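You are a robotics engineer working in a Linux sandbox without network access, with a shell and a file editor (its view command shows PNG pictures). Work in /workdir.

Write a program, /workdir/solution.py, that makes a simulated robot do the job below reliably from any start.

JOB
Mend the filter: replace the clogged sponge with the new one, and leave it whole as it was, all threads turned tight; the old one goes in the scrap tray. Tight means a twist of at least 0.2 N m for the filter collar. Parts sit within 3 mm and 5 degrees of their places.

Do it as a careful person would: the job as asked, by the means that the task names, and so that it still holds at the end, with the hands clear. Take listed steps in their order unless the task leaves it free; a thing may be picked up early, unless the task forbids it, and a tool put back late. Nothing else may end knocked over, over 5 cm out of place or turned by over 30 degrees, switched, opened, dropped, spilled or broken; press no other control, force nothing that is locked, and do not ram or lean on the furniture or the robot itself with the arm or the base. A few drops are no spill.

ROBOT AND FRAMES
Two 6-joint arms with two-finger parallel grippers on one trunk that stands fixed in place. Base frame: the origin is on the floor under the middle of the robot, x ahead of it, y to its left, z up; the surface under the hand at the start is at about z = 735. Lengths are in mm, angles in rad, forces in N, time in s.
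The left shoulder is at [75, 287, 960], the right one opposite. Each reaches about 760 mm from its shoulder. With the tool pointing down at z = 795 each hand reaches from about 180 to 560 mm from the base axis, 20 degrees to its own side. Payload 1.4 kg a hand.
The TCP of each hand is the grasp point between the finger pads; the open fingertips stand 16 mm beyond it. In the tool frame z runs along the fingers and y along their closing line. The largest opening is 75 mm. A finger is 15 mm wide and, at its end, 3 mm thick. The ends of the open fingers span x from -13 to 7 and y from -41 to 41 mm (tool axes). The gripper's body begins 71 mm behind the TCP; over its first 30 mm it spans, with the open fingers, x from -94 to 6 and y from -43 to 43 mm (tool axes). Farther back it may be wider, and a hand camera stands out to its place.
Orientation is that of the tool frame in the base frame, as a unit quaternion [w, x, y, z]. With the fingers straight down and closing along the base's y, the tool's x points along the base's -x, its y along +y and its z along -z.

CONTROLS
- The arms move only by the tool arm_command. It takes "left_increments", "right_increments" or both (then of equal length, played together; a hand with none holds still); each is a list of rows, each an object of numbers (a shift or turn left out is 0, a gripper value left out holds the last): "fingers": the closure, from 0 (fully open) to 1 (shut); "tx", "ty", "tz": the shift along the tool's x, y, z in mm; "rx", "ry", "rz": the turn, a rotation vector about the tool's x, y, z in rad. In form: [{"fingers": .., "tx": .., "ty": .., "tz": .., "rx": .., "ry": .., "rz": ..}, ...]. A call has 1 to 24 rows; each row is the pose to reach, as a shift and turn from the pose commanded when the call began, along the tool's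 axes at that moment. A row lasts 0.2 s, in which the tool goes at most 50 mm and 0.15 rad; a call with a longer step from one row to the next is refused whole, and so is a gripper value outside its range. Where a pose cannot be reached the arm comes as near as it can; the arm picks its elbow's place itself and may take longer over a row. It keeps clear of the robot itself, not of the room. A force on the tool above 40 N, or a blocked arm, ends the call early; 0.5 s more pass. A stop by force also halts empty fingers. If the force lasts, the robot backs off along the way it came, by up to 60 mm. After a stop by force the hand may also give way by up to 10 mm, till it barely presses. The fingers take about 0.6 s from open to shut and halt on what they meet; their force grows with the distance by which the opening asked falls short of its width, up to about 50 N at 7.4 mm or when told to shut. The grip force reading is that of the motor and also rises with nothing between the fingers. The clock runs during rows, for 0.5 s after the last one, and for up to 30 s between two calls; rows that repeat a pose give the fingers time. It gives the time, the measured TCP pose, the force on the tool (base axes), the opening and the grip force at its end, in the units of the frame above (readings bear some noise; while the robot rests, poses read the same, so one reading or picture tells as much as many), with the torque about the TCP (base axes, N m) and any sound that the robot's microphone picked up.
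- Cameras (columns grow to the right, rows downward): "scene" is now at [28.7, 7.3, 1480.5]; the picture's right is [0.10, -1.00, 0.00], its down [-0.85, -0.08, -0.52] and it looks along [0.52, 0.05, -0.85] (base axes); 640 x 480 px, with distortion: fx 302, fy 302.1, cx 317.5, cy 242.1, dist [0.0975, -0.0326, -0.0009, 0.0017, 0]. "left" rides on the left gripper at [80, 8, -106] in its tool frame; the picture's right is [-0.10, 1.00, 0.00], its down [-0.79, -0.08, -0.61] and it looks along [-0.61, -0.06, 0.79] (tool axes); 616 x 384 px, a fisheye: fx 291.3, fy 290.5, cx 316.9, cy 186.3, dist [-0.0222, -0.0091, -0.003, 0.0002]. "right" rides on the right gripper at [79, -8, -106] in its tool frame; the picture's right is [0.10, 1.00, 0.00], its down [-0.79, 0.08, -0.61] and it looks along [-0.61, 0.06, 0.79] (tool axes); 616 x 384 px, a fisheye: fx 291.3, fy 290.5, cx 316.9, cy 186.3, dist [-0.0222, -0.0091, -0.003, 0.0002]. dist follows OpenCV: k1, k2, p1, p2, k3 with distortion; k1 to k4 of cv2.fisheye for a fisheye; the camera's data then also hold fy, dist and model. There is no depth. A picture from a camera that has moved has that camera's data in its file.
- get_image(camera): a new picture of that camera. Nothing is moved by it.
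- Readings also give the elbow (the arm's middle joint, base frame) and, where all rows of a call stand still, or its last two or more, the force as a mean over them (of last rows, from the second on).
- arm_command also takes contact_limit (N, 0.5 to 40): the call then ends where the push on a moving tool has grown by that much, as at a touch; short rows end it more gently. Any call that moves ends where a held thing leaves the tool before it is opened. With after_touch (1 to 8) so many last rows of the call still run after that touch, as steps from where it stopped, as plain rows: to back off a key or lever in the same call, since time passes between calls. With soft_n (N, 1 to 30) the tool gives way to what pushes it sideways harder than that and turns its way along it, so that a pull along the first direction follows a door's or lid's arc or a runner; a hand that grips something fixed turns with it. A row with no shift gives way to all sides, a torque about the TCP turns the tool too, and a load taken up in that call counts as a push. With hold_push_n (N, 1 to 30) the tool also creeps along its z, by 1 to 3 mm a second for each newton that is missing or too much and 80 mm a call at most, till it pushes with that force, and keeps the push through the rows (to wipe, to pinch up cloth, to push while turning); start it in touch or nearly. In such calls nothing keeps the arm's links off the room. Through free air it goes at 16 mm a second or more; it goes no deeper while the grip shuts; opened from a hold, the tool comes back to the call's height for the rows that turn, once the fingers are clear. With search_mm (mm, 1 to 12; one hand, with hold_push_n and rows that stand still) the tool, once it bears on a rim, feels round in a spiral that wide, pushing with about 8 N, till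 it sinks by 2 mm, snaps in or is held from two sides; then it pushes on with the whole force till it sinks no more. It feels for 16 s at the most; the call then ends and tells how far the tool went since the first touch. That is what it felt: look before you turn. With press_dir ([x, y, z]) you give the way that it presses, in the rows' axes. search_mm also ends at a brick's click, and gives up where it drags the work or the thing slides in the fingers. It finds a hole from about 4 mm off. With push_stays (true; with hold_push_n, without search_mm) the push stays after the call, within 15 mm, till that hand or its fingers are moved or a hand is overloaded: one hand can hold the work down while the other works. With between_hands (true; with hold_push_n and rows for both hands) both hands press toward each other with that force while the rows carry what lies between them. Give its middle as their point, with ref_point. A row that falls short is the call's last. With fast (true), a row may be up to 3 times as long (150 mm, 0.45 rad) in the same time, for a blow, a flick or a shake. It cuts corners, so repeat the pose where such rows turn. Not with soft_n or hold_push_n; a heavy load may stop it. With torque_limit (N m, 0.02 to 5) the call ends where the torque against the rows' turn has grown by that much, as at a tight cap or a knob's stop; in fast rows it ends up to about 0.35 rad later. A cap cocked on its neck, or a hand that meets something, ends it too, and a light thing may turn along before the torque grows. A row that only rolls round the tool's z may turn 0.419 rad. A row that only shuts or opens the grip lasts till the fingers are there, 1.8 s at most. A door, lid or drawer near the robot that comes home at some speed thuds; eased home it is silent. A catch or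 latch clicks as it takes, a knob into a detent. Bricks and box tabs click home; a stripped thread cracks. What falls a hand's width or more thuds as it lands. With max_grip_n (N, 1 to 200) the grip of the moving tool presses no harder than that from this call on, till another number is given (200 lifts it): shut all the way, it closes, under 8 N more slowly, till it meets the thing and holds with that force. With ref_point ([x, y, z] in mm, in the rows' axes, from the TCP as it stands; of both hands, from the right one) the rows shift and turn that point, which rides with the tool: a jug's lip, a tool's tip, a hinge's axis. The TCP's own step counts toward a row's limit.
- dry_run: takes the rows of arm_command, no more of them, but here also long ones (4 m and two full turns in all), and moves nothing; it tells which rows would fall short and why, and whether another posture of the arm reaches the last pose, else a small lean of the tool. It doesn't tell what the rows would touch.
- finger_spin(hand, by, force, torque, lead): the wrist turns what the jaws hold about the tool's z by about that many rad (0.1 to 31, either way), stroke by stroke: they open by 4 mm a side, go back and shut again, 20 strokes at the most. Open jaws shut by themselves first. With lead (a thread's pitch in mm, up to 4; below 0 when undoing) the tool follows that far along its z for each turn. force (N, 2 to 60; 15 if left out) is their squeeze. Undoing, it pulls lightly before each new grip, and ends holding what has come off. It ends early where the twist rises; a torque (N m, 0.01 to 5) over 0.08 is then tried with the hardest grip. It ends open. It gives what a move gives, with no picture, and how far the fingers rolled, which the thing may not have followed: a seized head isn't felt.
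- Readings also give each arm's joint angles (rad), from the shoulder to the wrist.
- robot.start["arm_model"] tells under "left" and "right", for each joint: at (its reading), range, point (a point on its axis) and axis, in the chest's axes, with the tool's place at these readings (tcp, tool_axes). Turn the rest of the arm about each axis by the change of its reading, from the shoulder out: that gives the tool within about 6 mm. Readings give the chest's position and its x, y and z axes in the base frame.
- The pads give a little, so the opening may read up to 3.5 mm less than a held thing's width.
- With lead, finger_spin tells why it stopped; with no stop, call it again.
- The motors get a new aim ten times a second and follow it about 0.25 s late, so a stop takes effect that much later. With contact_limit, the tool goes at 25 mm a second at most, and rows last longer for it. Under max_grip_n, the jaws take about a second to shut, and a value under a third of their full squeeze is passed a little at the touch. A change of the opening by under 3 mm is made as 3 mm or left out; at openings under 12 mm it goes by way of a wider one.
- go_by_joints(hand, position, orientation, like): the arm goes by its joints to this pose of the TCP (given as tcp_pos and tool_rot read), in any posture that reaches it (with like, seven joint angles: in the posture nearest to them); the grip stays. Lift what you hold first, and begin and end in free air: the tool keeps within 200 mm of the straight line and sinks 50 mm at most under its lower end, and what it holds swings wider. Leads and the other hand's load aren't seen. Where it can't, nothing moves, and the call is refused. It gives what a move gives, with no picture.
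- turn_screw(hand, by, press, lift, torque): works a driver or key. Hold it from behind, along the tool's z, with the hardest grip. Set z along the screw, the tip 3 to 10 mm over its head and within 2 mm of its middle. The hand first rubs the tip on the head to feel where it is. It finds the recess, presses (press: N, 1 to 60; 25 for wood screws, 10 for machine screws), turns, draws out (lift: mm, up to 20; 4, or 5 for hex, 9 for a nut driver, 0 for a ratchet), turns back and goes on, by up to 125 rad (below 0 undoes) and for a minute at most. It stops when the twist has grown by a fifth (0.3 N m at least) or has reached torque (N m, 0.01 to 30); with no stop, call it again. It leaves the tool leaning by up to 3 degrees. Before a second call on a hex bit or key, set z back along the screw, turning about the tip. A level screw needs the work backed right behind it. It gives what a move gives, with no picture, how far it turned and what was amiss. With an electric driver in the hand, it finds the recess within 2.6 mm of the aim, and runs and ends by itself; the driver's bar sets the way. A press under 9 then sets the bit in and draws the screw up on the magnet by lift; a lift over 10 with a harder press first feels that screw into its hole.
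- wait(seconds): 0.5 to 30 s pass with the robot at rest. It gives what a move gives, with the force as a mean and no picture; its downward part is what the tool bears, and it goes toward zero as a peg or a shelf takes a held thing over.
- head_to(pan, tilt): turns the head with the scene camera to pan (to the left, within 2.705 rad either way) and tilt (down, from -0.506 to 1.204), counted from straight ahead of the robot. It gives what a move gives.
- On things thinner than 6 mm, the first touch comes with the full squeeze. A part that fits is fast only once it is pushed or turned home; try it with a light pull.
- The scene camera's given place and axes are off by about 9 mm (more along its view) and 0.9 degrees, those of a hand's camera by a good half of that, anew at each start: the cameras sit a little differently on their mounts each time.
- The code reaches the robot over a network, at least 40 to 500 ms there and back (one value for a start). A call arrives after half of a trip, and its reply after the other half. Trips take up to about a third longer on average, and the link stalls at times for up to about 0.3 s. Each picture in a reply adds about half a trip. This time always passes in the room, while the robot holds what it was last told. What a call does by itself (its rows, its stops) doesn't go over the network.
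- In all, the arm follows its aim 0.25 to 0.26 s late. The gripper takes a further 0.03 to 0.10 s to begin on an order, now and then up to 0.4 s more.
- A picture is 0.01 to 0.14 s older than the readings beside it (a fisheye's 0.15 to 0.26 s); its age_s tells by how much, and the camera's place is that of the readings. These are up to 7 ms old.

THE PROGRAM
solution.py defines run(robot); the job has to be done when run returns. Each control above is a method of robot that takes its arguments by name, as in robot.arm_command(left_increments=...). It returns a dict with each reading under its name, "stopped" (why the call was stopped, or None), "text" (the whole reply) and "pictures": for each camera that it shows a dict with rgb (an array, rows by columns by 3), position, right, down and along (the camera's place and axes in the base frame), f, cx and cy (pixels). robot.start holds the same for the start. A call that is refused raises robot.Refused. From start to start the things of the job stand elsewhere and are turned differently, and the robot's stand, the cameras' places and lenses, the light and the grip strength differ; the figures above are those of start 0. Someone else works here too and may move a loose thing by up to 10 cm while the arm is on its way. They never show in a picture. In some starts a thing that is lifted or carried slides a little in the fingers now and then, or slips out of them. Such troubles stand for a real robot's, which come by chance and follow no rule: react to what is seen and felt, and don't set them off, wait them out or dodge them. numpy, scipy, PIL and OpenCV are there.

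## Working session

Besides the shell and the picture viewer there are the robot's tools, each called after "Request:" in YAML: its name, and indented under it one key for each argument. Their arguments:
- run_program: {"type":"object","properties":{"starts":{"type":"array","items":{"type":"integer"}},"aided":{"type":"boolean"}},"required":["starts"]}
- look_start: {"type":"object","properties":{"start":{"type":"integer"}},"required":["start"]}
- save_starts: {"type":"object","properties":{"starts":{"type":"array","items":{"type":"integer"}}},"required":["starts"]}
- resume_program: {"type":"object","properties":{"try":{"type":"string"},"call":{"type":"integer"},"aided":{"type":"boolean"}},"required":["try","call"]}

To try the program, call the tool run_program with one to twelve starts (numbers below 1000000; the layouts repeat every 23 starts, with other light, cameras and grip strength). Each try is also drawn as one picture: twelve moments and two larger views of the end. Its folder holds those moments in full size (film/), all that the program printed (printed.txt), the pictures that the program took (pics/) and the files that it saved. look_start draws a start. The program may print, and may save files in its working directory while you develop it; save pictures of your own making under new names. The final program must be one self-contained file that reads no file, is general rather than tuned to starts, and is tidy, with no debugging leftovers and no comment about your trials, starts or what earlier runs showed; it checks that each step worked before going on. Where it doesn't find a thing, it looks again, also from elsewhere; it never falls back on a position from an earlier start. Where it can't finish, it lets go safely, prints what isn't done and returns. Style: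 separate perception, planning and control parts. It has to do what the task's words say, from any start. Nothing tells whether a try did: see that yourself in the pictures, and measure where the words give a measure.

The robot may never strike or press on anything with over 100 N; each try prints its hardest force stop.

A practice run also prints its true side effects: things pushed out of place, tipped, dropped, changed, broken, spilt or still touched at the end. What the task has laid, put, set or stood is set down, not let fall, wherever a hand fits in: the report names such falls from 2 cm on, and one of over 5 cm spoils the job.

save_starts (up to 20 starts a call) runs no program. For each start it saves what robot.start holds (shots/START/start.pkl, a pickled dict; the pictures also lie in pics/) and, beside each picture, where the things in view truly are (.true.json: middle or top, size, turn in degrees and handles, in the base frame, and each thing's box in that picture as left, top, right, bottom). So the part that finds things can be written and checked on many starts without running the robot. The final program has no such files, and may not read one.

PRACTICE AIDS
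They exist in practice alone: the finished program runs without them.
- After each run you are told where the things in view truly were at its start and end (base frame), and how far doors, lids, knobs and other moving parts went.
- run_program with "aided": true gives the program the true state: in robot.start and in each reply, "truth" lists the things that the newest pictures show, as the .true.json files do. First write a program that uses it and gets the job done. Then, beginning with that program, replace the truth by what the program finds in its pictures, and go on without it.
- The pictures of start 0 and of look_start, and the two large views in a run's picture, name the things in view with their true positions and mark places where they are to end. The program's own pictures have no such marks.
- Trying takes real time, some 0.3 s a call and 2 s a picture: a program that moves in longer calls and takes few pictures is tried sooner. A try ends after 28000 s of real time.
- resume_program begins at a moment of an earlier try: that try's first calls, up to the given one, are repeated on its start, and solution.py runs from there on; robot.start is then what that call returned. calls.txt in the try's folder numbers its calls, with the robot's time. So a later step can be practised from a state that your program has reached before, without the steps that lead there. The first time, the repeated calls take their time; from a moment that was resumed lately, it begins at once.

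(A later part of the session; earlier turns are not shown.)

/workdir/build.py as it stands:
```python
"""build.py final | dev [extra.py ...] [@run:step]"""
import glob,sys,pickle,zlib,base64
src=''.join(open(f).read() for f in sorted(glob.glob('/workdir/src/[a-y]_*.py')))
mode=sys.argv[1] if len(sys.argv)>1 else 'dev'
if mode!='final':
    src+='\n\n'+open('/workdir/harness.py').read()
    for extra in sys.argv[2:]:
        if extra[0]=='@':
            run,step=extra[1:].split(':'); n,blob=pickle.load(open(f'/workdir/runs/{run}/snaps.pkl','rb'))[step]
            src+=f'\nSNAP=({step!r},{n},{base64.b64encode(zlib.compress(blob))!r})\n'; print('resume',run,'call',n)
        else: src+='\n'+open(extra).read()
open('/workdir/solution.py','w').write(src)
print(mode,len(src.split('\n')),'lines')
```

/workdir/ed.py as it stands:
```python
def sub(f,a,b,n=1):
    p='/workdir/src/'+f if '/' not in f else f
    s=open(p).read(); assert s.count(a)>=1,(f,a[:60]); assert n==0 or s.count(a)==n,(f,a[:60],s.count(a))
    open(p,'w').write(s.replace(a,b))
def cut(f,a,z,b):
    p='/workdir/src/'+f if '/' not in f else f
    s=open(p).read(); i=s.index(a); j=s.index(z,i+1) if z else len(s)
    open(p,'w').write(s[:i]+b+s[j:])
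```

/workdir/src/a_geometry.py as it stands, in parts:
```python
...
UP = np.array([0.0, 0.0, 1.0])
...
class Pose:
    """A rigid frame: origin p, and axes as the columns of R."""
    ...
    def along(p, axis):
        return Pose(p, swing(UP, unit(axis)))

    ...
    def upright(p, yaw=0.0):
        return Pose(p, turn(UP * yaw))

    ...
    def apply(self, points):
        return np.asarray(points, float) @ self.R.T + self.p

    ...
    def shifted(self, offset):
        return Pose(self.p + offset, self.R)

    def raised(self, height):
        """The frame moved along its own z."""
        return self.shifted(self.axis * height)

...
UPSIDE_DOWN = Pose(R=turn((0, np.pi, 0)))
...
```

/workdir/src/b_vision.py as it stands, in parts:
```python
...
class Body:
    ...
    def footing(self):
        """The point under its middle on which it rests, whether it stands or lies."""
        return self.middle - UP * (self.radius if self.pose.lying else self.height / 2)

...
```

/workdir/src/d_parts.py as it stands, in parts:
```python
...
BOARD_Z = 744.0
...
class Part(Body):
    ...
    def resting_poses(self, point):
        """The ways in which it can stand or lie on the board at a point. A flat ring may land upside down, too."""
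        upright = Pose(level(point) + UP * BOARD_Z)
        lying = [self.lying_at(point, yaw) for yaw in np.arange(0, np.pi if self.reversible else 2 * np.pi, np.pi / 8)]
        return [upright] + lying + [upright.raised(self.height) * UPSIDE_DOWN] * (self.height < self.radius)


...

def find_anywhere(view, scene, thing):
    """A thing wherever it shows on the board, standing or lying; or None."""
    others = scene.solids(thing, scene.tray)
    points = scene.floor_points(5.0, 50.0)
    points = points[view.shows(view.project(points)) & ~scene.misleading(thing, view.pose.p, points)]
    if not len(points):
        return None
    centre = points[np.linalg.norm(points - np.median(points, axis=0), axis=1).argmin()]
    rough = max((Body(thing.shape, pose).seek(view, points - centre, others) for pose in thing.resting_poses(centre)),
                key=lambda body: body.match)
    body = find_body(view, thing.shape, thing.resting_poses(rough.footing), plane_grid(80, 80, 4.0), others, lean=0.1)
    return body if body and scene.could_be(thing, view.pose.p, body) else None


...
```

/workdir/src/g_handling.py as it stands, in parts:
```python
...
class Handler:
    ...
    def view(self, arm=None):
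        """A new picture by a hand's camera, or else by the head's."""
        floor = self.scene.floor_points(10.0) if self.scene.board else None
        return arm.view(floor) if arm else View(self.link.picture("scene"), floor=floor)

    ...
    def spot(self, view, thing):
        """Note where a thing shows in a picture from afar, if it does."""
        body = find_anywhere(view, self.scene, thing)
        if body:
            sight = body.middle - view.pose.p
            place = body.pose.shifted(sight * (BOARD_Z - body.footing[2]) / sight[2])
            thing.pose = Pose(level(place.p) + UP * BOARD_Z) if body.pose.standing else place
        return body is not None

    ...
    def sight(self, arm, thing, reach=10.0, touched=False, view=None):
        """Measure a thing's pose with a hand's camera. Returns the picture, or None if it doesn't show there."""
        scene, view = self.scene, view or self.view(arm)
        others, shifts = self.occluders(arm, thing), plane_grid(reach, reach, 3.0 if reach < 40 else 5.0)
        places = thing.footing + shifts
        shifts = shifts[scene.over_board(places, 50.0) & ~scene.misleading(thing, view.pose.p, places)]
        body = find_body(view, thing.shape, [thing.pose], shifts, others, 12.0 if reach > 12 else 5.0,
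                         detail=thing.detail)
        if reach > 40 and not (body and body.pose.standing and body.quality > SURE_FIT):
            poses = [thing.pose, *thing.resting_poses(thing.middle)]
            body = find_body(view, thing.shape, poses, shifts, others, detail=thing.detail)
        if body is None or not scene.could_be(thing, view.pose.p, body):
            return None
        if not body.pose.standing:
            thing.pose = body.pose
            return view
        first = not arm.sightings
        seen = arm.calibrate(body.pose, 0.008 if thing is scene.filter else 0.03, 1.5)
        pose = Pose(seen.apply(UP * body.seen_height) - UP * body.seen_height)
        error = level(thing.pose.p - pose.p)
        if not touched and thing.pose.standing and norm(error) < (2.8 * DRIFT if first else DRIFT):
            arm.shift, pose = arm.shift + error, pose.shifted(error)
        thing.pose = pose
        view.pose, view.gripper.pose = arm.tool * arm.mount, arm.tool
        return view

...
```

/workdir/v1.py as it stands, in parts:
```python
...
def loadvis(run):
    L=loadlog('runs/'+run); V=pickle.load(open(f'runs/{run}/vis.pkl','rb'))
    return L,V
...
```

View /workdir/tmp/m.png

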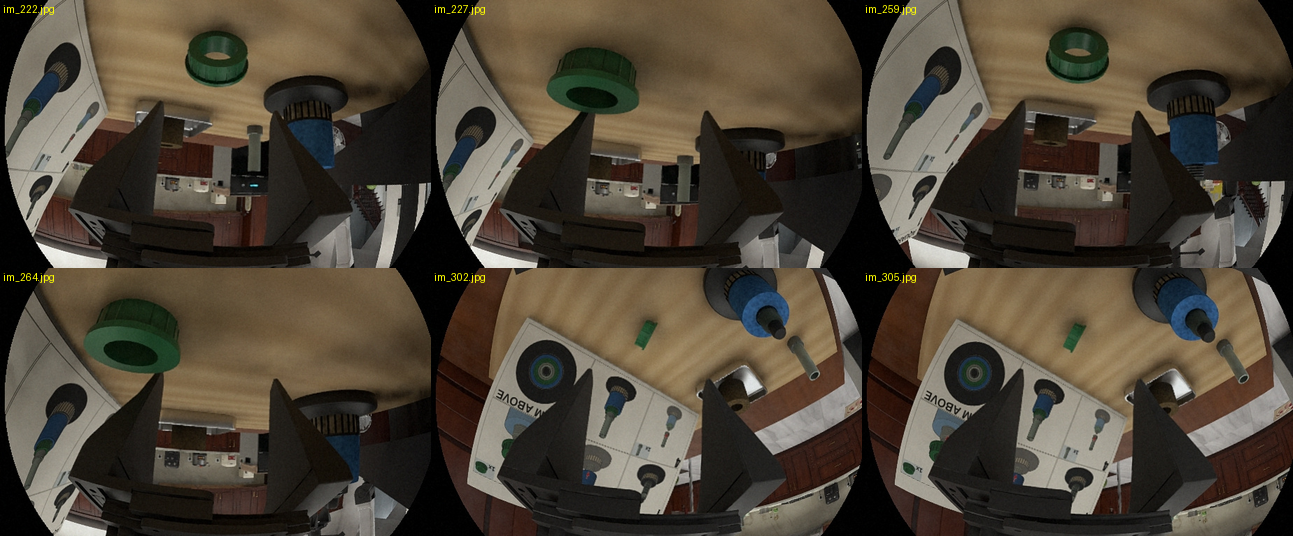

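```bash
cd /workdir && cat > tmp/t.py <<'E'
from v1 import *
L,V=loadvis('031_start189')
for lo,hi in ((221,228),(258,265),(308,316)):
  for i in range(lo,hi):
    c,k,o=L[i]; w,x,y,z=o['right_tool_rot']; R=Rotation.from_quat([x,y,z,w]).as_matrix()
    col=[t for t in o.get('truth',[]) if t['name']=='filter collar']
    rows=k.get('right_increments',[])
    print(i,c,len(rows),np.array(o['right_tcp_pos']),'z',(100*R[:,2]).round(),'y',(100*R[:,1]).round(),o['right_grip_width'],o['right_wrist_force'],col and (col[0]['centre'],col[0]['tilt']))
    if rows and i<225: print('    ',[tuple(round(r[a]) for a in('tx','ty','tz')) for r in rows])
E
./py tmp/t.py
```

```text
221 arm_command 18 [ 295.  -342.3  816.6] z [ 24.  53. -81.] y [-90.  43.   2.] 71.9 [-0.2, 1.2, 0.0] ([302.0, -335.0, 765.0], 103)
     [(2, 0, 9), (4, -1, 18), (2, -1, 27), (-1, -2, 37), (-4, -3, 47), (-6, -4, 57), (-9, -5, 67), (-12, -6, 78), (-15, -6, 88), (-18, -7, 99), (-21, -7, 109), (-24, -6, 120), (-26, -6, 129), (-29, -5, 139), (-32, -4, 148), (-32, -4, 148), (-32, -4, 148), (-37, -6, 144)]Traceback (most recent call last):
  File "/workdir/tmp/t.py", line 5, in <module>
    c,k,o=L[i]; w,x,y,z=o['right_tool_rot']; R=Rotation.from_quat([x,y,z,w]).as_matrix()
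                        ~^^^^^^^^^^^^^^^^^^
KeyError: 'right_tool_rot'
```

```bash
cd /workdir && sed -i "s/    c,k,o=L\[i\]; w/    c,k,o=L[i]\n    if 'right_tool_rot' not in o: print(i,c,[(t['centre'],t['tilt']) for t in o['truth'] if t['name']=='filter collar']); continue\n    w/" tmp/t.py && ./py tmp/t.py
```

```text
221 arm_command 18 [ 295.  -342.3  816.6] z [ 24.  53. -81.] y [-90.  43.   2.] 71.9 [-0.2, 1.2, 0.0] ([302.0, -335.0, 765.0], 103)
     [(2, 0, 9), (4, -1, 18), (2, -1, 27), (-1, -2, 37), (-4, -3, 47), (-6, -4, 57), (-9, -5, 67), (-12, -6, 78), (-15, -6, 88), (-18, -7, 99), (-21, -7, 109), (-24, -6, 120), (-26, -6, 129), (-29, -5, 139), (-32, -4, 148), (-32, -4, 148), (-32, -4, 148), (-37, -6, 144)]
222 get_image [([302.0, -335.0, 765.0], 103)]
223 arm_command 7 [ 292.2 -340.7  774.6] z [ 24.  53. -82.] y [-90.  43.   1.] 71.9 [-1.6, 0.2, 0.6] ([302.0, -335.0, 765.0], 103)
     [(13, 11, 15), (19, 11, 23), (25, 11, 31), (31, 10, 38), (31, 10, 38), (31, 10, 38), (27, 4, 34)]
224 arm_command 8 [ 288.9 -340.3  760.1] z [ 24.  52. -82.] y [-90.  43.   2.] 71.9 [-0.7, -0.5, 0.2] ([302.0, -335.0, 765.0], 103)
     [(-7, -16, -12), (-7, -16, -12), (-1, -10, -2), (4, -3, 6), (9, 5, 15), (9, 5, 15), (9, 5, 15), (7, -1, 11)]
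225 arm_command 8 [ 301.  -345.   765.9] z [ 25.  52. -82.] y [-90.  43.  -0.] 71.9 [-1.4, 1.0, 1.5] ([315.0, -373.0, 752.0], 180)
226 arm_command 8 [ 295.  -342.4  762.2] z [ 25.  52. -82.] y [-90.  43.   0.] 71.9 [-1.2, 2.7, 1.4] ([314.0, -373.0, 752.0], 180)
227 get_image [([314.0, -373.0, 752.0], 180)]
258 arm_command 17 [ 305.7 -346.5  818.9] z [ 32.  51. -80.] y [-84.  54.   1.] 72.5 [-0.3, 1.4, 1.3] ([314.0, -341.0, 765.0], 103)
259 get_image [([314.0, -341.0, 765.0], 103)]
260 arm_command 7 [ 305.1 -346.6  776.6] z [ 31.  48. -82.] y [-84.  55.   1.] 72.5 [0.9, -2.1, -0.7] ([314.0, -341.0, 765.0], 103)
261 arm_command 8 [ 301.8 -346.4  761.9] z [ 31.  48. -82.] y [-83.  55.   1.] 72.5 [-1.3, 1.4, -0.1] ([314.0, -341.0, 765.0], 103)
262 arm_command 8 [ 312.6 -350.6  763.5] z [ 33.  48. -81.] y [-84.  55.  -1.] 72.5 [-0.3, 1.7, -0.3] ([324.0, -396.0, 752.0], 180)
263 arm_command 8 [ 306.3 -347.6  763.6] z [ 31.  48. -82.] y [-83.  56.   1.] 72.5 [-1.8, 2.6, 0.9] ([324.0, -396.0, 752.0], 180)
264 get_image [([324.0, -396.0, 752.0], 180)]
308 arm_command 17 [ 306.  -342.1  813.7] z [ 27.  51. -81.] y [-88.  48.   1.] 71.9 [-0.3, 1.8, 0.2] ([309.0, -338.0, 765.0], 103)
309 get_image [([309.0, -338.0, 765.0], 103)]
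310 arm_command 7 [ 301.6 -339.9  775.8] z [ 27.  51. -81.] y [-88.  47.   1.] 71.9 [-1.0, 1.2, 1.2] ([311.0, -339.0, 765.0], 103)
311 arm_command 8 [ 300.1 -340.4  762.3] z [ 27.  51. -82.] y [-88.  47.   1.] 71.9 [-1.9, 2.0, 1.0] ([311.0, -339.0, 765.0], 103)
312 arm_command 8 [ 307.6 -342.9  764. ] z [ 27.  51. -82.] y [-88.  47.   0.] 71.9 [-0.6, 2.0, 1.2] ([320.0, -345.0, 765.0], 103)
313 get_image [([320.0, -345.0, 765.0], 103)]
314 arm_command 9 [ 317.6 -348.8  763.5] z [ 36.  46. -81.] y [-75.  66.   4.] 71.9 [-1.2, 1.2, 0.1] ([319.0, -345.0, 765.0], 103)
315 get_image [([319.0, -345.0, 765.0], 103)]
```

```bash
cd /workdir && grep -n "footing" src/*.py | cut -c1-170; sed -n '/^class Body/,/def seek/p' src/b_vision.py
```

```text
src/b_vision.py:221:    def footing(self):
src/d_parts.py:160:        return abs(body.footing[2] - BOARD_Z) < 45 and not self.misleading(thing, eye, body.footing[None])[0]
src/d_parts.py:247:    body = find_body(view, thing.shape, thing.resting_poses(rough.footing), plane_grid(80, 80, 4.0), others, lean=0.1)
src/g_handling.py:81:            place = body.pose.shifted(sight * (BOARD_Z - body.footing[2]) / sight[2])
src/g_handling.py:95:        places = thing.footing + shifts
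class Body:
    """A stack of cylinders (radius, bottom, top, colour) on one axis, at a pose; it may be squashed along its y."""

    def __init__(self, shape, pose, squash=1.0):
        self.shape, self.pose = list(shape), pose
        self.scale = np.array([1.0, squash, 1.0])
        self.match = 0.0  # how well its colours were found in a picture
        self.quality = 0.0  # how much of its outline was
        self.seen_height = 0.0  # the mean height of that outline

    @property
    def radius(self):
        return max(radius for radius, _, _, _ in self.shape)

    @property
    def height(self):
        return max(high for _, _, high, _ in self.shape)

    @property
    def middle(self):
        return self.pose.apply(UP * self.height / 2)

    @property
    def footing(self):
        """The point under its middle on which it rests, whether it stands or lies."""
        return self.middle - UP * (self.radius if self.pose.lying else self.height / 2)

    def distance(self, points):
        local = self.pose.local(points)
        radial = np.hypot(local[:, 0], local[:, 1])
        return np.min([box_distance(np.column_stack([radial, local[:, 2] - (low + high) / 2]), (r, (high - low) / 2))
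                       for r, low, high, _ in self.shape], axis=0)

    def hits(self, origin, rays):
        """Distance to the body along each ray, and the index of the cylinder that is met."""
        start, local = self.pose.local(origin) / self.scale, rays @ self.pose.R / self.scale
        depths = np.array([cylinder_hits(start, local, r, low, high) for r, low, high, _ in self.shape])
        return depths.min(axis=0), depths.argmin(axis=0)

    def _contours(self, eye, spacing):
        """Rims and flanks as seen from eye: points, tangents, points inside and cylinder indices."""
        found = []
        for index, (radius, low, high, _) in enumerate(self.shape):
            angles = np.linspace(0, 2 * np.pi, max(12, int(2 * np.pi * radius / spacing)), endpoint=False)
            ring = np.column_stack([np.cos(angles), np.sin(angles), 0 * angles])
            facing = (ring[:, :2] * (eye[:2] - radius * ring[:, :2])).sum(axis=1) > 0
            for end, open_face in ((low, eye[2] < low), (high, eye[2] > high)):
                rim = ring[facing != open_face] if high - low > 0.5 else ring[int(end == low)::2]
                points = rim * radius + UP * end
                found.append((points, np.cross(UP, rim), 0.9 * rim * radius + UP * (0.9 * end + 0.05 * (low + high)),
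                              np.full(len(rim), index)))
            distance = np.hypot(eye[0], eye[1])
            if distance > 1.1 * radius and high - low > spacing:
                levels = np.arange(low + spacing / 2, high, spacing)[:, None] * UP
                for side in (-1, 1):
                    flank = radius * heading(np.arctan2(eye[1], eye[0]) + side * np.arccos(radius / distance))
                    found.append((levels + flank, 0 * levels + UP, levels + 0.9 * flank, np.full(len(levels), index)))
        return [np.concatenate(column) for column in zip(*found)]

    def outline(self, view, others=(), masked=True):
        """Visible colour borders: points in the body's frame, their image normals and inner colours."""
        eye = self.pose.local(view.pose.p)
        *vectors, index = self._contours(eye / self.scale, max(1.5, norm(eye) / 110))
        points, tangents, inside = np.array(vectors) * self.scale
        pixels = view.project(self.pose.apply(points))
        normals = unit(view.project(self.pose.apply(points + 0.1 * tangents)) - pixels)[:, ::-1] * (1, -1)
        normals *= np.sign(((pixels - view.project(self.pose.apply(inside))) * normals).sum(axis=1))[:, None]
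        colours = np.array([part[3] for part in self.shape])
        depth = np.linalg.norm(points - eye, axis=1)
        inner_rays, outer_rays = view.rays(pixels - 1.5 * normals), view.rays(pixels + 1.5 * normals)
        inner_depth, inner = self.hits(view.pose.p, inner_rays)
        outer_depth, outer = self.hits(view.pose.p, outer_rays)
        keep = view.shows(pixels) & np.isfinite(inner_depth) & (inner == index)
        keep &= np.isinf(outer_depth) | ((colours[outer] != colours[index]) & (outer_depth > depth - 4))
        gripper = view.gripper if masked else None
        for other in list(others) + ([gripper] if gripper else []):
            for rays in (inner_rays, outer_rays):
                keep &= other.hits(view.pose.p, rays)[0] > depth
        if gripper:
            keep &= (colours[index] != "dark") | np.isinf(gripper.hits(view.pose.p, outer_rays)[0])
        return points[keep], normals[keep], colours[index][keep]

    def seek(self, view, shifts, others=()):
```

```bash
cd /workdir && cat > tmp/e.py <<'E'
from ed import *
sub('d_parts.py','''def find_anywhere(view, scene, thing):''','''def grounded(body, eye):
    """A body's pose, slid along the line of sight till it rests on the board."""
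    sight = body.middle - eye
    return body.pose.shifted(sight * (BOARD_Z - body.footing[2]) / sight[2])


def find_anywhere(view, scene, thing):''')
sub('g_handling.py','''            sight = body.middle - view.pose.p
            place = body.pose.shifted(sight * (BOARD_Z - body.footing[2]) / sight[2])
''','''            place = grounded(body, view.pose.p)
''')
sub('g_handling.py','''            thing.pose = body.pose
            return view
''','''            thing.pose = grounded(body, view.pose.p) if reach > 40 and body.footing[2] < BOARD_Z else body.pose
            return view
''')
E
./py tmp/e.py; ./py lint.py | grep -v "const _"; (timeout 280 ./py mock.py 2 drop:collar | tail -1 | cut -c1-200;  timeout 280 ./py mock.py 1 drop:tube | tail -1 | cut -c1-200) & (timeout 280 ./py mock.py 11 drop:new | tail -1| cut -c1-200; timeout 280 ./py mock.py 18 drop:tube drop:clogged | tail -1| cut -c1-200); wait; cat src/a_geometry.py src/c_gripper.py; sed -n '1,/^class Body/p' src/b_vision.py
```

```text
2 sim 617s cpu 61s calls 320 troubles 1 worst (-1, 'filter', 'left', 20) own (64, 37) q3 0.99 {'new sponge': 40.0, 'collar': 90.0, 'lift tube': 108.0} tray [-0.1 -0.1]
1 sim 589s cpu 61s calls 310 troubles 1 worst (-1, 'filter', 'right', 34) own (31, 125) q3 0.87 {'new sponge': 40.0, 'collar': 90.0, 'lift tube': 108.0} tray [-0.  -0.1]
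"""Mends the aquarium filter: swaps its clogged sponge for the new one and puts it together again."""

import itertools
import re
from contextlib import suppress

import cv2
import numpy as np
from scipy.ndimage import gaussian_filter1d, uniform_filter1d
from scipy.spatial import ConvexHull
from scipy.spatial.distance import cdist
from scipy.spatial.transform import Rotation

# =============================================================================
# Geometry
# =============================================================================

UP = np.array([0.0, 0.0, 1.0])


def unit(v):
    v = np.asarray(v, float)
    return v / (np.linalg.norm(v, axis=-1, keepdims=True) + 1e-12)


def norm(v):
    return float(np.linalg.norm(v))


def turn(vector):
    return cv2.Rodrigues(np.array(vector, float))[0]


def rotvec(matrix):
    return Rotation.from_matrix(matrix).as_rotvec()


def angle_between(a, b):
    return float(np.arctan2(norm(np.cross(a, b)), np.dot(a, b)))


def swing(a, b):
    """The smallest rotation that takes direction a to direction b."""
    return turn(unit(np.cross(a, b)) * angle_between(a, b))


def heading(yaw):
    return np.array([np.cos(yaw), np.sin(yaw), 0.0])


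def bearing(v):
    return float(np.arctan2(v[1], v[0]))


def level(v):
    """The horizontal part of v."""
    return np.asarray(v, float) * (1, 1, 0)


def plane_grid(half_x, half_y, step):
    x, y = np.meshgrid(*(np.arange(-(half // step), half // step + 1) for half in (half_x, half_y)))
    return step * np.column_stack([x.ravel(), y.ravel(), np.zeros(x.size)])


class Pose:
    """A rigid frame: origin p, and axes as the columns of R."""

    def __init__(self, p=(0.0, 0.0, 0.0), R=None):
        self.p = np.array(p, float)
        self.R = np.eye(3) if R is None else np.array(R, float)

    @staticmethod
    def along(p, axis):
        return Pose(p, swing(UP, unit(axis)))

    @staticmethod
    def upright(p, yaw=0.0):
        return Pose(p, turn(UP * yaw))

    @property
    def axis(self):
        return self.R[:, 2]

    @property
    def standing(self):
        return self.axis[2] > 0.9

    @property
    def lying(self):
        return abs(self.axis[2]) <= 0.9

    def __mul__(self, other):
        return Pose(self.p + self.R @ other.p, self.R @ other.R)

    def inverse(self):
        return Pose(-self.R.T @ self.p, self.R.T)

    def apply(self, points):
        return np.asarray(points, float) @ self.R.T + self.p

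    def local(self, points):
        return (np.asarray(points, float) - self.p) @ self.R

    def shifted(self, offset):
        return Pose(self.p + offset, self.R)

    def raised(self, height):
        """The frame moved along its own z."""
        return self.shifted(self.axis * height)

    def turned(self, rotation, about):
        return Pose(about + rotation @ (self.p - about), rotation @ self.R)

    def laid_on(self, other):
        """The frame moved onto another one's origin and z axis, with as little spin as can be."""
        return Pose(other.p, swing(self.axis, other.axis) @ self.R)

    def toward(self, other, share):
        return Pose(self.p + share * (other.p - self.p), self.R @ turn(share * rotvec(self.R.T @ other.R)))

    def gap(self, other):
        """Distance (mm) and angle (rad) to another pose."""
        return norm(other.p - self.p), norm(rotvec(self.R.T @ other.R))


UPSIDE_DOWN = Pose(R=turn((0, np.pi, 0)))


def box_distance(local, half):
    """Distance from points to a box round the origin; below zero inside it."""
    out = np.abs(local) - half
    return np.linalg.norm(np.maximum(out, 0), axis=1) + np.minimum(out.max(axis=1), 0)


class Box:
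    """A solid that can hide things from a camera and be in an arm's way."""

    def __init__(self, pose, half):
        self.pose, self.half = pose, np.array(half, float)

    def hits(self, origin, rays):
        start, local = self.pose.local(origin), rays @ self.pose.R + 1e-9
        ends = np.array([(side * self.half - start) / local for side in (-1, 1)])
        enter, leave = ends.min(axis=0).max(axis=1), ends.max(axis=0).min(axis=1)
        return np.where((enter <= leave) & (enter > 0), enter, np.inf), None

    def distance(self, points):
        return box_distance(self.pose.local(points), self.half)


class Spheres:
    """Spheres (x, y, z, radius) that can hide things from a camera."""

    def __init__(self, spheres):
        self.centres, self.radii = spheres[:, :3], spheres[:, 3]

    def hits(self, origin, rays):
        along = rays @ (self.centres - origin).T
        aside = ((self.centres - origin) ** 2).sum(axis=1) - along ** 2
        return np.where((aside < self.radii ** 2) & (along > 0), along, np.inf).min(axis=1), None


# =============================================================================
# Perception: the gripper as its own camera sees it
# =============================================================================

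FULL_OPENING = 75.0
TIP_REACH = 16.0  # the fingertips stand this far beyond the TCP
# Outline of a finger from its camera, in tool axes with y from the pad: outer edge, tip, back edge.
FINGER_OUTLINE = np.array([(6, 18.2, -37.5), (6, 7.1, -11), (6, 2.4, 16), (6, 0, 16), (-8, 0, 16), (-33.8, 0, -21.5)])
FINGER_PIECES = (
    [(x, y, z) for z, back, thick in ((17, -9, 3.4), (-11, -28, 8.2)) for x in (7, back) for y in (-0.7, thick)],
    [(x, y, z) for z, back, thick in ((-11, -28, 8.2), (-45, -52, 23), (-66, -70, 26))
     for x in (7, back) for y in (-0.7, thick)],
)
GRIPPER_BODY = [(x, y, z) for x in (-94, 7) for y in (-43, 43) for z in (-110, -58)]


class Gripper:
    """The fingers and their body as convex pieces, for telling what they hide."""

    def __init__(self, tool, opening):
        self.pose = tool
        pieces = [(np.array(piece, float) + (0, opening / 2, 0)) * (1, side, 1)
                  for piece in FINGER_PIECES for side in (-1, 1)]
        self.planes = [ConvexHull(piece).equations for piece in pieces + [GRIPPER_BODY]]

    def hits(self, origin, rays):
        start, local = self.pose.local(origin), rays @ self.pose.R
        depth = np.full(len(rays), np.inf)
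        for planes in self.planes:
            speed = local @ planes[:, :3].T
            speed[np.abs(speed) < 1e-9] = 1e-9
            t = -(planes[:, :3] @ start + planes[:, 3]) / speed
            enter = np.where(speed < 0, t, -np.inf).max(axis=1)
            leave = np.where(speed > 0, t, np.inf).min(axis=1)
            depth = np.minimum(depth, np.where((enter <= leave) & (enter > 0), enter, np.inf))
        return depth, None


def finger_outline(opening):
    """Points on the outline of both fingers, with tangents that run the same way round each."""
    shares = (np.linspace(0.05, 0.9, 10), np.linspace(0.1, 0.9, 10), (0.4, 0.5, 0.6), (0.3, 0.5, 0.7),
              np.linspace(0.1, 1.0, 12))
    points, tangents = [], []
    for side in (-1, 1):
        corners = (FINGER_OUTLINE + (0, opening / 2, 0)) * (1, side, 1)
        for start, end, along in list(zip(corners, corners[1:], shares))[:5 if opening > 40 else 3]:
            points += [start + share * (end - start) for share in along]
            tangents += [side * unit(end - start)] * len(along)
    return np.array(points), np.array(tangents)


def calibrate_mount(nominal, shots):
    """The camera's true pose on the gripper, from pictures of the fingers: [(picture, opening)].

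    Returns the pose and the share of the fingers' outline that was found.
    """
    views = [(View(picture, nominal), *finger_outline(opening)) for picture, opening in shots]

    def mount(error):
        return Pose(nominal.p + error[:3], turn(error[3:] / 200) @ nominal.R)

    def project(error):
        for view, _, _ in views:
            view.pose = mount(error)
        return [view.project(points) for view, points, _ in views]

    def evidence(error, reach):
        found = []
        for (view, points, tangents), pixels in zip(views, project(error)):
            normals = unit(view.project(points + 0.1 * tangents) - pixels)[:, ::-1] * (-1, 1)
            found.append(Edges(view, pixels, normals, np.full(len(points), "dark"), reach))
        return found

    steps = np.arange(-13.5, 13.6, 1.5)
    grid = np.stack(np.meshgrid(steps, steps, steps), axis=-1).reshape(-1, 3)
    score = np.mean([edges.match(view.project(points[None] - grid[:, None]), 2.0)[1].mean(axis=1)
                     for edges, (view, points, _) in zip(evidence(np.zeros(6), 34), views)], axis=0)
    error = np.r_[grid[np.argmax(score - 0.0003 * (grid ** 2).sum(axis=1))], 0, 0, 0]
    stiffness = np.diag(np.array([4.0, 4.0, 4.0, 1.1, 1.1, 1.1]) ** -2)
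    for blur in (2.5, 2.0, 1.5, 1.2, 1.0, 1.0):
        found = evidence(error, 7)
        miss, belief = map(np.concatenate, zip(*[edges.match(edges.pixels, blur) for edges in found]))
        jacobian = np.column_stack([
            np.concatenate([((pixels - edges.pixels) * edges.normals).sum(axis=1) / 0.1
                            for pixels, edges in zip(project(error + 0.1 * e), found)]) for e in np.eye(6)])
        weighted = jacobian.T * belief
        error += np.linalg.solve(weighted @ jacobian + stiffness, weighted @ miss - stiffness @ error)
    return mount(error), float(belief.mean())


# =============================================================================
# Perception: pictures, colours and outline fitting
# =============================================================================

# Mean and spread of (red/green, blue/green, brightness) in logs, after balancing on the work board.
COLOURS = {
    "board": ((0.18, -0.32, -0.05), (0.04, 0.07, 0.25)),
    "green": ((-0.70, -0.45, -0.55), (0.30, 0.20, 0.45)),
    "blue": ((-0.56, 0.37, -0.45), (0.28, 0.15, 0.50)),
    "brown": ((0.19, -0.45, -0.85), (0.07, 0.14, 0.35)),
    "dark": ((0.02, -0.03, -1.05), (0.08, 0.10, 0.45)),
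    "pale": ((-0.02, -0.09, -0.08), (0.055, 0.065, 0.35)),
}
CLUTTER = 0.04  # likelihood of a pixel being none of these
# The board's warmth (red less blue), tint (red and blue against green) and brightness before balancing.
BOARD_TONE, BOARD_SPREAD = np.array([0.56, -0.14, 4.85]), np.array([0.22, 0.12, 0.55])
TONE_AXES = np.array([(1, 1, 0), (-1, 1, 0), (0, 0, 1)])
PROBE_DEPTH = 4.5  # colours are compared this far inside and outside an outline


class View:
    """A picture with its camera: projection both ways and per-pixel colour classes."""

    def __init__(self, picture, pose=None, gripper=None, floor=None):
        self.rgb = np.asarray(picture["rgb"]).astype(np.float32)
        self.height, self.width = self.rgb.shape[:2]
        self.focal = np.array([picture["f"], picture.get("fy", picture["f"])], float)
        self.centre = np.array([picture["cx"], picture["cy"]], float)
        self.dist = np.asarray(picture.get("dist", np.zeros(5)), float)
        self.fisheye = picture.get("model") == "fisheye"
        axes = np.column_stack([picture["right"], picture["down"], picture["along"]])
        self.pose = pose or Pose(picture["position"], axes)
        self.gripper = gripper
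        self._balance(floor)
        self._shares = self._clear = None

    def _balance(self, floor):
        """Set all colours off against the board's, which is read at these points on it if enough of them show."""
        logs = np.log(cv2.GaussianBlur(self.rgb, (0, 0), 0.7) + 8.0)
        tone = np.dstack([logs[..., 0] - logs[..., 1], logs[..., 2] - logs[..., 1], logs[..., 1]])
        sample, board = tone[::3, ::3].reshape(-1, 3), BOARD_TONE @ np.linalg.inv(TONE_AXES)
        on_floor = [] if floor is None else [self.sample(tone, self.project(floor)[None])[0]]
        for tones in on_floor + [sample]:
            likely = (np.abs(tones @ TONE_AXES - BOARD_TONE) < BOARD_SPREAD).all(axis=1)
            if likely.sum() > 40:
                board = np.median(tones[likely], axis=0)
                break
        for _ in range(6):
            near = (np.abs(sample - board) < (0.08, 0.09, 0.6)).all(axis=1)
            if near.sum() < 150:
                break
            board = np.median(sample[near], axis=0)
        self.tone = (tone - board + (0.18, -0.32, 0.0)).astype(np.float32)
        self.colour = (self.rgb / np.exp(board[2])).astype(np.float32)

    def share(self, name):
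        """Per pixel, the probability that it shows this colour."""
        if self._shares is None:
            likely = {key: np.exp(-0.5 * (((self.tone - np.float32(mean)) / np.float32(spread)) ** 2).sum(axis=2))
                      for key, (mean, spread) in COLOURS.items()}
            total = sum(likely.values()) + CLUTTER
            self._shares = {key: (value / total).astype(np.float32) for key, value in likely.items()}
        return self._shares[name]

    def free_of(self, solids):
        """Per pixel, 0 on these solids and on the lens's border, and else 1."""
        grid = np.stack(np.meshgrid(np.arange(1.5, self.width, 4), np.arange(1.5, self.height, 4)), axis=-1)
        free, rays = self.shows(grid, 0.0), self.rays(grid.reshape(-1, 2))
        for solid in solids:
            free &= np.isinf(solid.hits(self.pose.p, rays)[0]).reshape(free.shape)
        return cv2.resize(free.astype(np.float32), (self.width, self.height))

    def clear(self):
        """Per pixel, 1 where it shows the room and not the gripper."""
        if self._clear is None:
            self._clear = self.free_of([self.gripper] if self.gripper else [])
        return self._clear

    def _bend(self, theta):
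        k, t2 = self.dist, theta ** 2
        return theta * (1 + t2 * (k[0] + t2 * (k[1] + t2 * (k[2] + t2 * k[3]))))

    def _distort(self, xy):
        k1, k2, p1, p2, k3 = self.dist
        x, y = xy[..., 0], xy[..., 1]
        r2 = np.minimum(x * x + y * y, 3.0)
        gain = 1 + r2 * (k1 + r2 * (k2 + r2 * k3))
        return np.stack([x * gain + 2 * p1 * x * y + p2 * (r2 + 2 * x * x),
                         y * gain + p1 * (r2 + 2 * y * y) + 2 * p2 * x * y], axis=-1)

    def project(self, points):
        local = self.pose.local(points)
        if self.fisheye:
            radial = np.hypot(local[..., 0], local[..., 1]) + 1e-9
            theta = np.minimum(np.arctan2(radial, local[..., 2]), 1.5)
            flat = local[..., :2] * (self._bend(theta) / radial)[..., None]
        else:
            flat = self._distort(local[..., :2] / np.maximum(local[..., 2:], 1.0))
        return flat * self.focal + self.centre

    def rays(self, pixels):
        flat = (np.asarray(pixels, float) - self.centre) / self.focal
        if self.fisheye:
            bent = np.linalg.norm(flat, axis=-1) + 1e-9
            theta = bent.copy()
            for _ in range(6):
                theta = np.minimum(theta + bent - self._bend(theta), 1.5)
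            local = np.concatenate([flat * (np.sin(theta) / bent)[..., None], np.cos(theta)[..., None]], axis=-1)
        else:
            xy = flat.copy()
            for _ in range(8):
                xy += flat - self._distort(xy)
            local = unit(np.concatenate([xy, np.ones_like(xy[..., :1])], axis=-1))
        return local @ self.pose.R.T

    def open_to(self, points, solids):
        """For each point, whether none of the solids stands before it."""
        depth = np.linalg.norm(points - self.pose.p, axis=1)
        return np.all([depth > 0] + [solid.hits(self.pose.p, unit(points - self.pose.p))[0] > depth
                                     for solid in solids], axis=0)

    def shows(self, pixels, margin=4.0):
        pixels = np.asarray(pixels)
        inside = ((pixels > margin) & (pixels < (self.width - 1 - margin, self.height - 1 - margin))).all(axis=-1)
        if self.fisheye:
            inside &= np.linalg.norm(pixels - self.centre, axis=-1) < 292 - margin
        return inside

    @staticmethod
    def sample(image, pixels):
        """The image at a table of pixels; zero outside it."""
        pixels = np.clip(pixels, -9, 9999).astype(np.float32)
        return np.concatenate([cv2.remap(image, part[..., 0], part[..., 1], cv2.INTER_LINEAR)
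                               for part in np.array_split(pixels, len(pixels) // 30000 + 1)])


class Edges:
    """Edge evidence along the outward normals of a predicted outline.

    An edge counts for more if it has the expected colour inside; one of no known colour counts by its contrast.
    """

    STEP = 0.5

    def __init__(self, view, pixels, normals, colours, reach):
        self.pixels, self.normals = pixels, normals
        pad = 8
        count = int(reach / self.STEP) + pad
        offsets = np.arange(-count, count + 1) * self.STEP
        lines = pixels[:, None] + normals[:, None] * offsets[None, :, None]
        tangents = normals[:, None, ::-1] * (1, -1)
        profile = sum(view.sample(view.colour, lines + shift * tangents) for shift in (-1.2, 0, 1.2)) / 3
        slope = gaussian_filter1d(profile, 1.3, axis=1, order=1) / self.STEP
        brightness = uniform_filter1d(profile.mean(axis=2), 11, axis=1) + 0.3
        grey = slope.mean(axis=2, keepdims=True)
        strength = np.sqrt(grey[..., 0] ** 2 + 2.0 * ((slope - grey) ** 2).sum(axis=2)) / brightness
        own = np.zeros(strength.shape, np.float32)
        for name in set(colours) & set(COLOURS):
            rows = colours == name
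            own[rows] = view.sample(view.share(name), lines[rows])
        own = uniform_filter1d(own, 5, axis=1)
        inner, outer = np.roll(own, 5, axis=1), np.roll(own, -5, axis=1)
        inner[~np.isin(colours, list(COLOURS))] = 0.6
        before, after = np.roll(strength, 1, axis=1), np.roll(strength, -1, axis=1)
        peak = (strength >= before) & (strength > after)
        contrast = strength ** 2 / (strength ** 2 + 0.035 ** 2)
        weight = peak * contrast * (0.1 + 0.9 * inner) * (1.0 - 0.9 * outer)
        shift = 0.5 * (before - after) / np.minimum(before - 2 * strength + after, -1e-9)
        weight[:, :pad] = weight[:, -pad:] = 0
        best = np.argsort(-weight, axis=1)[:, :6]
        self.weight = np.take_along_axis(weight, best, axis=1)
        self.offset = offsets[best] + self.STEP * np.clip(np.take_along_axis(shift, best, axis=1), -1, 1)

    def match(self, pixels, blur):
        """For the outline moved to these pixels: the way to its edges, and the belief in each."""
        at = ((pixels - self.pixels) * self.normals).sum(axis=-1)
        miss = self.offset - at[..., None]
        near = self.weight * np.exp(-0.5 * (miss / blur) ** 2)
        total = near.sum(axis=-1)
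        return (near * miss).sum(axis=-1) / (total + 1e-9), total / (total + 0.12)


def cylinder_hits(origin, rays, radius, low, high):
    """Distance along each ray to an upright cylinder round the z axis (inf for a miss)."""
    a = rays[:, 0] ** 2 + rays[:, 1] ** 2 + 1e-12
    b = rays[:, 0] * origin[0] + rays[:, 1] * origin[1]
    root = b * b - a * (origin[0] ** 2 + origin[1] ** 2 - radius ** 2)
    half = np.sqrt(np.maximum(root, 0))
    rise = np.where(np.abs(rays[:, 2]) < 1e-9, 1e-9, rays[:, 2])
    t0, t1 = (low - origin[2]) / rise, (high - origin[2]) / rise
    enter = np.maximum((-b - half) / a, np.minimum(t0, t1))
    leave = np.minimum((-b + half) / a, np.maximum(t0, t1))
    return np.where((root > 0) & (enter <= leave) & (enter > 0), enter, np.inf)


class Body:Traceback (most recent call last):
  File "/workdir/mock.py", line 132, in <module>
    os.chdir('/workdir/tmp'); t0=time.time(); R=Robot(); run(R)
                                                         ~~~^^^
  File "<string>", line 112, in run
  File "/workdir/src/h_job.py", line 33, in run
    trouble = self.attempt(step)
  File "<string>", line 103, in attempt
  File "/workdir/src/h_job.py", line 49, in attempt
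    return step()
  File "<string>", line 43, in g
  File "/workdir/src/h_job.py", line 385, in fit_new_sponge
    arm, frame = self.fetch(sponge, SPONGE_TILTS)
                 ~~~~~~~~~~^^^^^^^^^^^^^^^^^^^^^^
  File "/workdir/src/g_handling.py", line 333, in fetch
    self.rearrange(part)
    ~~~~~~~~~~~~~~^^^^^^
  File "<string>", line 43, in g
  File "/workdir/src/g_handling.py", line 310, in rearrange
    arm, grip, frame, landing = self.planner.rearrangement(part)
                                ~~~~~~~~~~~~~~~~~~~~~~~~~~^^^^^^
  File "<string>", line 43, in g
  File "/workdir/src/e_planning.py", line 280, in rearrangement
    poses = [pose] + [Pose.along(pose.apply(UP * part.height), -pose.axis)] * (part.reversible and pose.lying)
                     ~~~~~~~~~~~~~~~~~~~~~~~~~~~~~~~~~~~~~~~~~~~~~~~~~~~~~~~^~~~~~~~~~~~~~~~~~~~~~~~~~~~~~~~~~
TypeError: can't multiply sequence by non-int of type 'numpy.bool'
Traceback (most recent call last):
  File "/workdir/mock.py", line 132, in <module>
    os.chdir('/workdir/tmp'); t0=time.time(); R=Robot(); run(R)
                                                         ~~~^^^
  File "<string>", line 112, in run
  File "/workdir/src/h_job.py", line 33, in run
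    trouble = self.attempt(step)
  File "<string>", line 103, in attempt
  File "/workdir/src/h_job.py", line 49, in attempt
    return step()
  File "<string>", line 43, in g
  File "/workdir/src/h_job.py", line 312, in scrap_old_sponge
    arm, frame = self.fetch(sponge, SPONGE_TILTS)
                 ~~~~~~~~~~^^^^^^^^^^^^^^^^^^^^^^
  File "/workdir/src/g_handling.py", line 333, in fetch
    self.rearrange(part)
    ~~~~~~~~~~~~~~^^^^^^
  File "<string>", line 43, in g
  File "/workdir/src/g_handling.py", line 310, in rearrange
    arm, grip, frame, landing = self.planner.rearrangement(part)
                                ~~~~~~~~~~~~~~~~~~~~~~~~~~^^^^^^
  File "<string>", line 43, in g
  File "/workdir/src/e_planning.py", line 280, in rearrangement
    poses = [pose] + [Pose.along(pose.apply(UP * part.height), -pose.axis)] * (part.reversible and pose.lying)
                     ~~~~~~~~~~~~~~~~~~~~~~~~~~~~~~~~~~~~~~~~~~~~~~~~~~~~~~~^~~~~~~~~~~~~~~~~~~~~~~~~~~~~~~~~~
TypeError: can't multiply sequence by non-int of type 'numpy.bool'
```

```bash
cd /workdir && cat > tmp/e.py <<'E'
from ed import *
sub('e_planning.py','''        poses = [pose] + [Pose.along(pose.apply(UP * part.height), -pose.axis)] * (part.reversible and pose.lying)
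''','''        poses = [pose]
        if part.reversible and pose.lying:
            poses.append(Pose.along(pose.apply(UP * part.height), -pose.axis))
''')
sub('d_parts.py','''        return [upright] + lying + [upright.raised(self.height) * UPSIDE_DOWN] * (self.height < self.radius)
''','''        inverted = [upright.raised(self.height) * UPSIDE_DOWN] if self.height < self.radius else []
        return [upright] + lying + inverted
''')
E
./py tmp/e.py; ./py lint.py | grep -v "const _"; grep -nE "\] \* \(" src/*.py
cat > tmp/allmock.sh <<'E'
cd /workdir
opts=("drop:tube" "drop:new" "drop:clogged" "drop:collar")
for s in $(seq $1 2 22); do o=${opts[$(( (s/2+s) % 4 ))]}; echo -n "$o "; timeout 400 ./py mock.py $s $o 2>&1 | tail -1 | cut -c1-190; done
E
(bash tmp/allmock.sh 0 > tmp/am0.txt & bash tmp/allmock.sh 1 > tmp/am1.txt; wait); cat tmp/am0.txt tmp/am1.txt
```

```text
src/b_vision.py:98:            flat = local[..., :2] * (self._bend(theta) / radial)[..., None]
src/b_vision.py:153:        tangents = normals[:, None, ::-1] * (1, -1)
src/b_vision.py:243:            facing = (ring[:, :2] * (eye[:2] - radius * ring[:, :2])).sum(axis=1) > 0
src/b_vision.py:263:        normals = unit(view.project(self.pose.apply(points + 0.1 * tangents)) - pixels)[:, ::-1] * (1, -1)
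src/c_gripper.py:72:            normals = unit(view.project(points + 0.1 * tangents) - pixels)[:, ::-1] * (-1, 1)
src/e_planning.py:74:            R = R @ turn(self.axes[i] * (q[i] - self.home[i]))
Still running in the background as job /tmp/bash_jobs.1000/8ce688ce5c8a (pid 12582).
```

```bash
cd /workdir && cat tmp/am0.txt tmp/am1.txt
```

```text
drop:tube 0 sim 578s cpu 34s calls 297 troubles 1 worst (-1, 'filter', 'right', 19) own (98, 111) q3 0.74 {'new sponge': 40.0, 'collar': 90.0, 'lift tube': 108.0} tray [ 0.1 -0.1]
drop:collar 2 sim 617s cpu 64s calls 320 troubles 1 worst (-1, 'filter', 'left', 20) own (64, 37) q3 0.99 {'new sponge': 40.0, 'collar': 90.0, 'lift tube': 108.0} tray [-0.1 -0.1]
drop:clogged 4 sim 615s cpu 57s calls 319 troubles 1 worst (0, 'filter', 'left', 27) own (41, 208) q3 0.88 {'new sponge': 40.0, 'collar': 90.0, 'lift tube': 108.0} tray [ 0.1 -0.1]
drop:new 6 sim 593s cpu 40s calls 311 troubles 1 worst (-1, 'filter', 'right', 19) own (21, 50) q3 1.24 {'new sponge': 40.0, 'collar': 90.0, 'lift tube': 108.0} tray [ 0.  -0.1]
drop:tube 8 sim 568s cpu 39s calls 297 troubles 1 worst (0, 'filter', 'right', 27) own (30, 164) q3 1.06 {'new sponge': 40.0, 'collar': 90.0, 'lift tube': 108.0} tray [-0.  -0.1]
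drop:collar 10 sim 619s cpu 76s calls 322 troubles 1 worst (-1, 'filter', 'left', 19) own (31, 184) q3 0.71 {'new sponge': 40.0, 'collar': 90.0, 'lift tube': 108.0} tray [ 0.1 -0.1]
drop:clogged 12 sim 632s cpu 57s calls 321 troubles 1 worst (-1, 'filter', 'left', 20) own (52, 14) q3 0.77 {'new sponge': 40.0, 'collar': 90.0, 'lift tube': 108.0} tray [ 0.1 -0.1]
drop:new 14 sim 601s cpu 41s calls 315 troubles 1 worst (-1, 'filter', 'left', 19) own (30, 109) q3 0.88 {'new sponge': 40.0, 'collar': 90.0, 'lift tube': 108.0} tray [0.1 0. ]
drop:tube 16 sim 609s cpu 59s calls 319 troubles 1 worst (-1, 'filter', 'left', 19) own (34, 112) q3 0.90 {'new sponge': 40.0, 'collar': 90.0, 'lift tube': 108.0} tray [ 0.1 -0.1]
drop:collar 18 sim 661s cpu 81s calls 345 troubles 1 worst (0, 'filter', 'right', 27) own (48, 202) q3 0.83 {'new sponge': 40.0, 'collar': 90.0, 'lift tube': 108.0} tray [ 0.1 -0.1]
drop:clogged 20 sim 604s cpu 49s calls 315 troubles 1 worst (-1, 'filter', 'right', 19) own (54, 158) q3 0.71 {'new sponge': 40.0, 'collar': 90.0, 'lift tube': 108.0} tray [0.2 0.1]
drop:new 22 sim 606s cpu 50s calls 314 troubles 1 worst (-1, 'filter', 'left', 19) own (58, 201) q3 0.78 {'new sponge': 40.0, 'collar': 90.0, 'lift tube': 108.0} tray [-0. -0.]
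drop:new 1 sim 625s cpu 43s calls 327 troubles 1 worst (-1, 'filter', 'right', 34) own (35, 123) q3 0.86 {'new sponge': 40.0, 'collar': 90.0, 'lift tube': 108.0} tray [-0.  -0.1]
drop:tube 3 sim 590s cpu 50s calls 302 troubles 1 worst (-1, 'filter', 'left', 263) own (17, 30) q3 0.59 {'new sponge': 40.0, 'collar': 90.0, 'lift tube': 108.0} tray [ 0.1 -0.1]
drop:collar 5 sim 610s cpu 60s calls 322 troubles 1 worst (0, 'filter', 'left', 28) own (12, 228) q3 1.07 {'new sponge': 40.0, 'collar': 90.0, 'lift tube': 108.0} tray [0.  0.1]
drop:clogged 7 sim 609s cpu 39s calls 318 troubles 1 worst (0, 'filter', 'right', 19) own (18, 164) q3 1.00 {'new sponge': 40.0, 'collar': 90.0, 'lift tube': 108.0} tray [-0.  -0.1]
drop:new 9 sim 607s cpu 41s calls 314 troubles 1 worst (0, 'filter', 'right', 27) own (36, 36) q3 0.89 {'new sponge': 40.0, 'collar': 90.0, 'lift tube': 108.0} tray [-0.  -0.1]
drop:tube 11 sim 606s cpu 53s calls 320 troubles 1 worst (-1, 'filter', 'right', 19) own (42, 299) q3 0.75 {'new sponge': 40.0, 'collar': 90.0, 'lift tube': 108.0} tray [ 0.2 -0. ]
drop:collar 13 sim 631s cpu 81s calls 323 troubles 1 worst (-1, 'filter', 'left', 19) own (41, 201) q3 0.86 {'new sponge': 40.0, 'collar': 90.0, 'lift tube': 108.0} tray [-0.  -0.1]
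drop:clogged 15 sim 602s cpu 47s calls 316 troubles 1 worst (-1, 'filter', 'right', 19) own (19, 203) q3 0.72 {'new sponge': 40.0, 'collar': 90.0, 'lift tube': 108.0} tray [-0.1 -0.2]
drop:new 17 sim 615s cpu 43s calls 317 troubles 1 worst (0, 'filter', 'right', 19) own (28, 13) q3 0.85 {'new sponge': 40.0, 'collar': 90.0, 'lift tube': 108.0} tray [-0.  -0.1]
drop:tube 19 sim 667s cpu 64s calls 339 troubles 1 worst (-1, 'filter', 'right', 35) own (24, 271) q3 0.73 {'new sponge': 40.0, 'collar': 90.0, 'lift tube': 108.0} tray [ 0.1 -0.1]
drop:collar 21 sim 661s cpu 86s calls 342 troubles 1 worst (-1, 'filter', 'left', 19) own (64, 36) q3 0.88 {'new sponge': 40.0, 'collar': 90.0, 'lift tube': 108.0} tray [-0.1 -0. ]
```

```bash
cd /workdir && ./py build.py final && rm -rf old/src_run032 && cp -r src old/src_run032 && md5sum solution.py && grep -nE "open\(|truth|pickle|print\(" solution.py; awk 'length>120' solution.py | wc -l
```

```text
final 2443 lines
2f1de44f984289132e464a9d7e4516a8  solution.py
2015:                print(f"Gave up because {trouble}. Not done: " + "; ".join(name for name, _ in steps[number:]) + ".")
0
```

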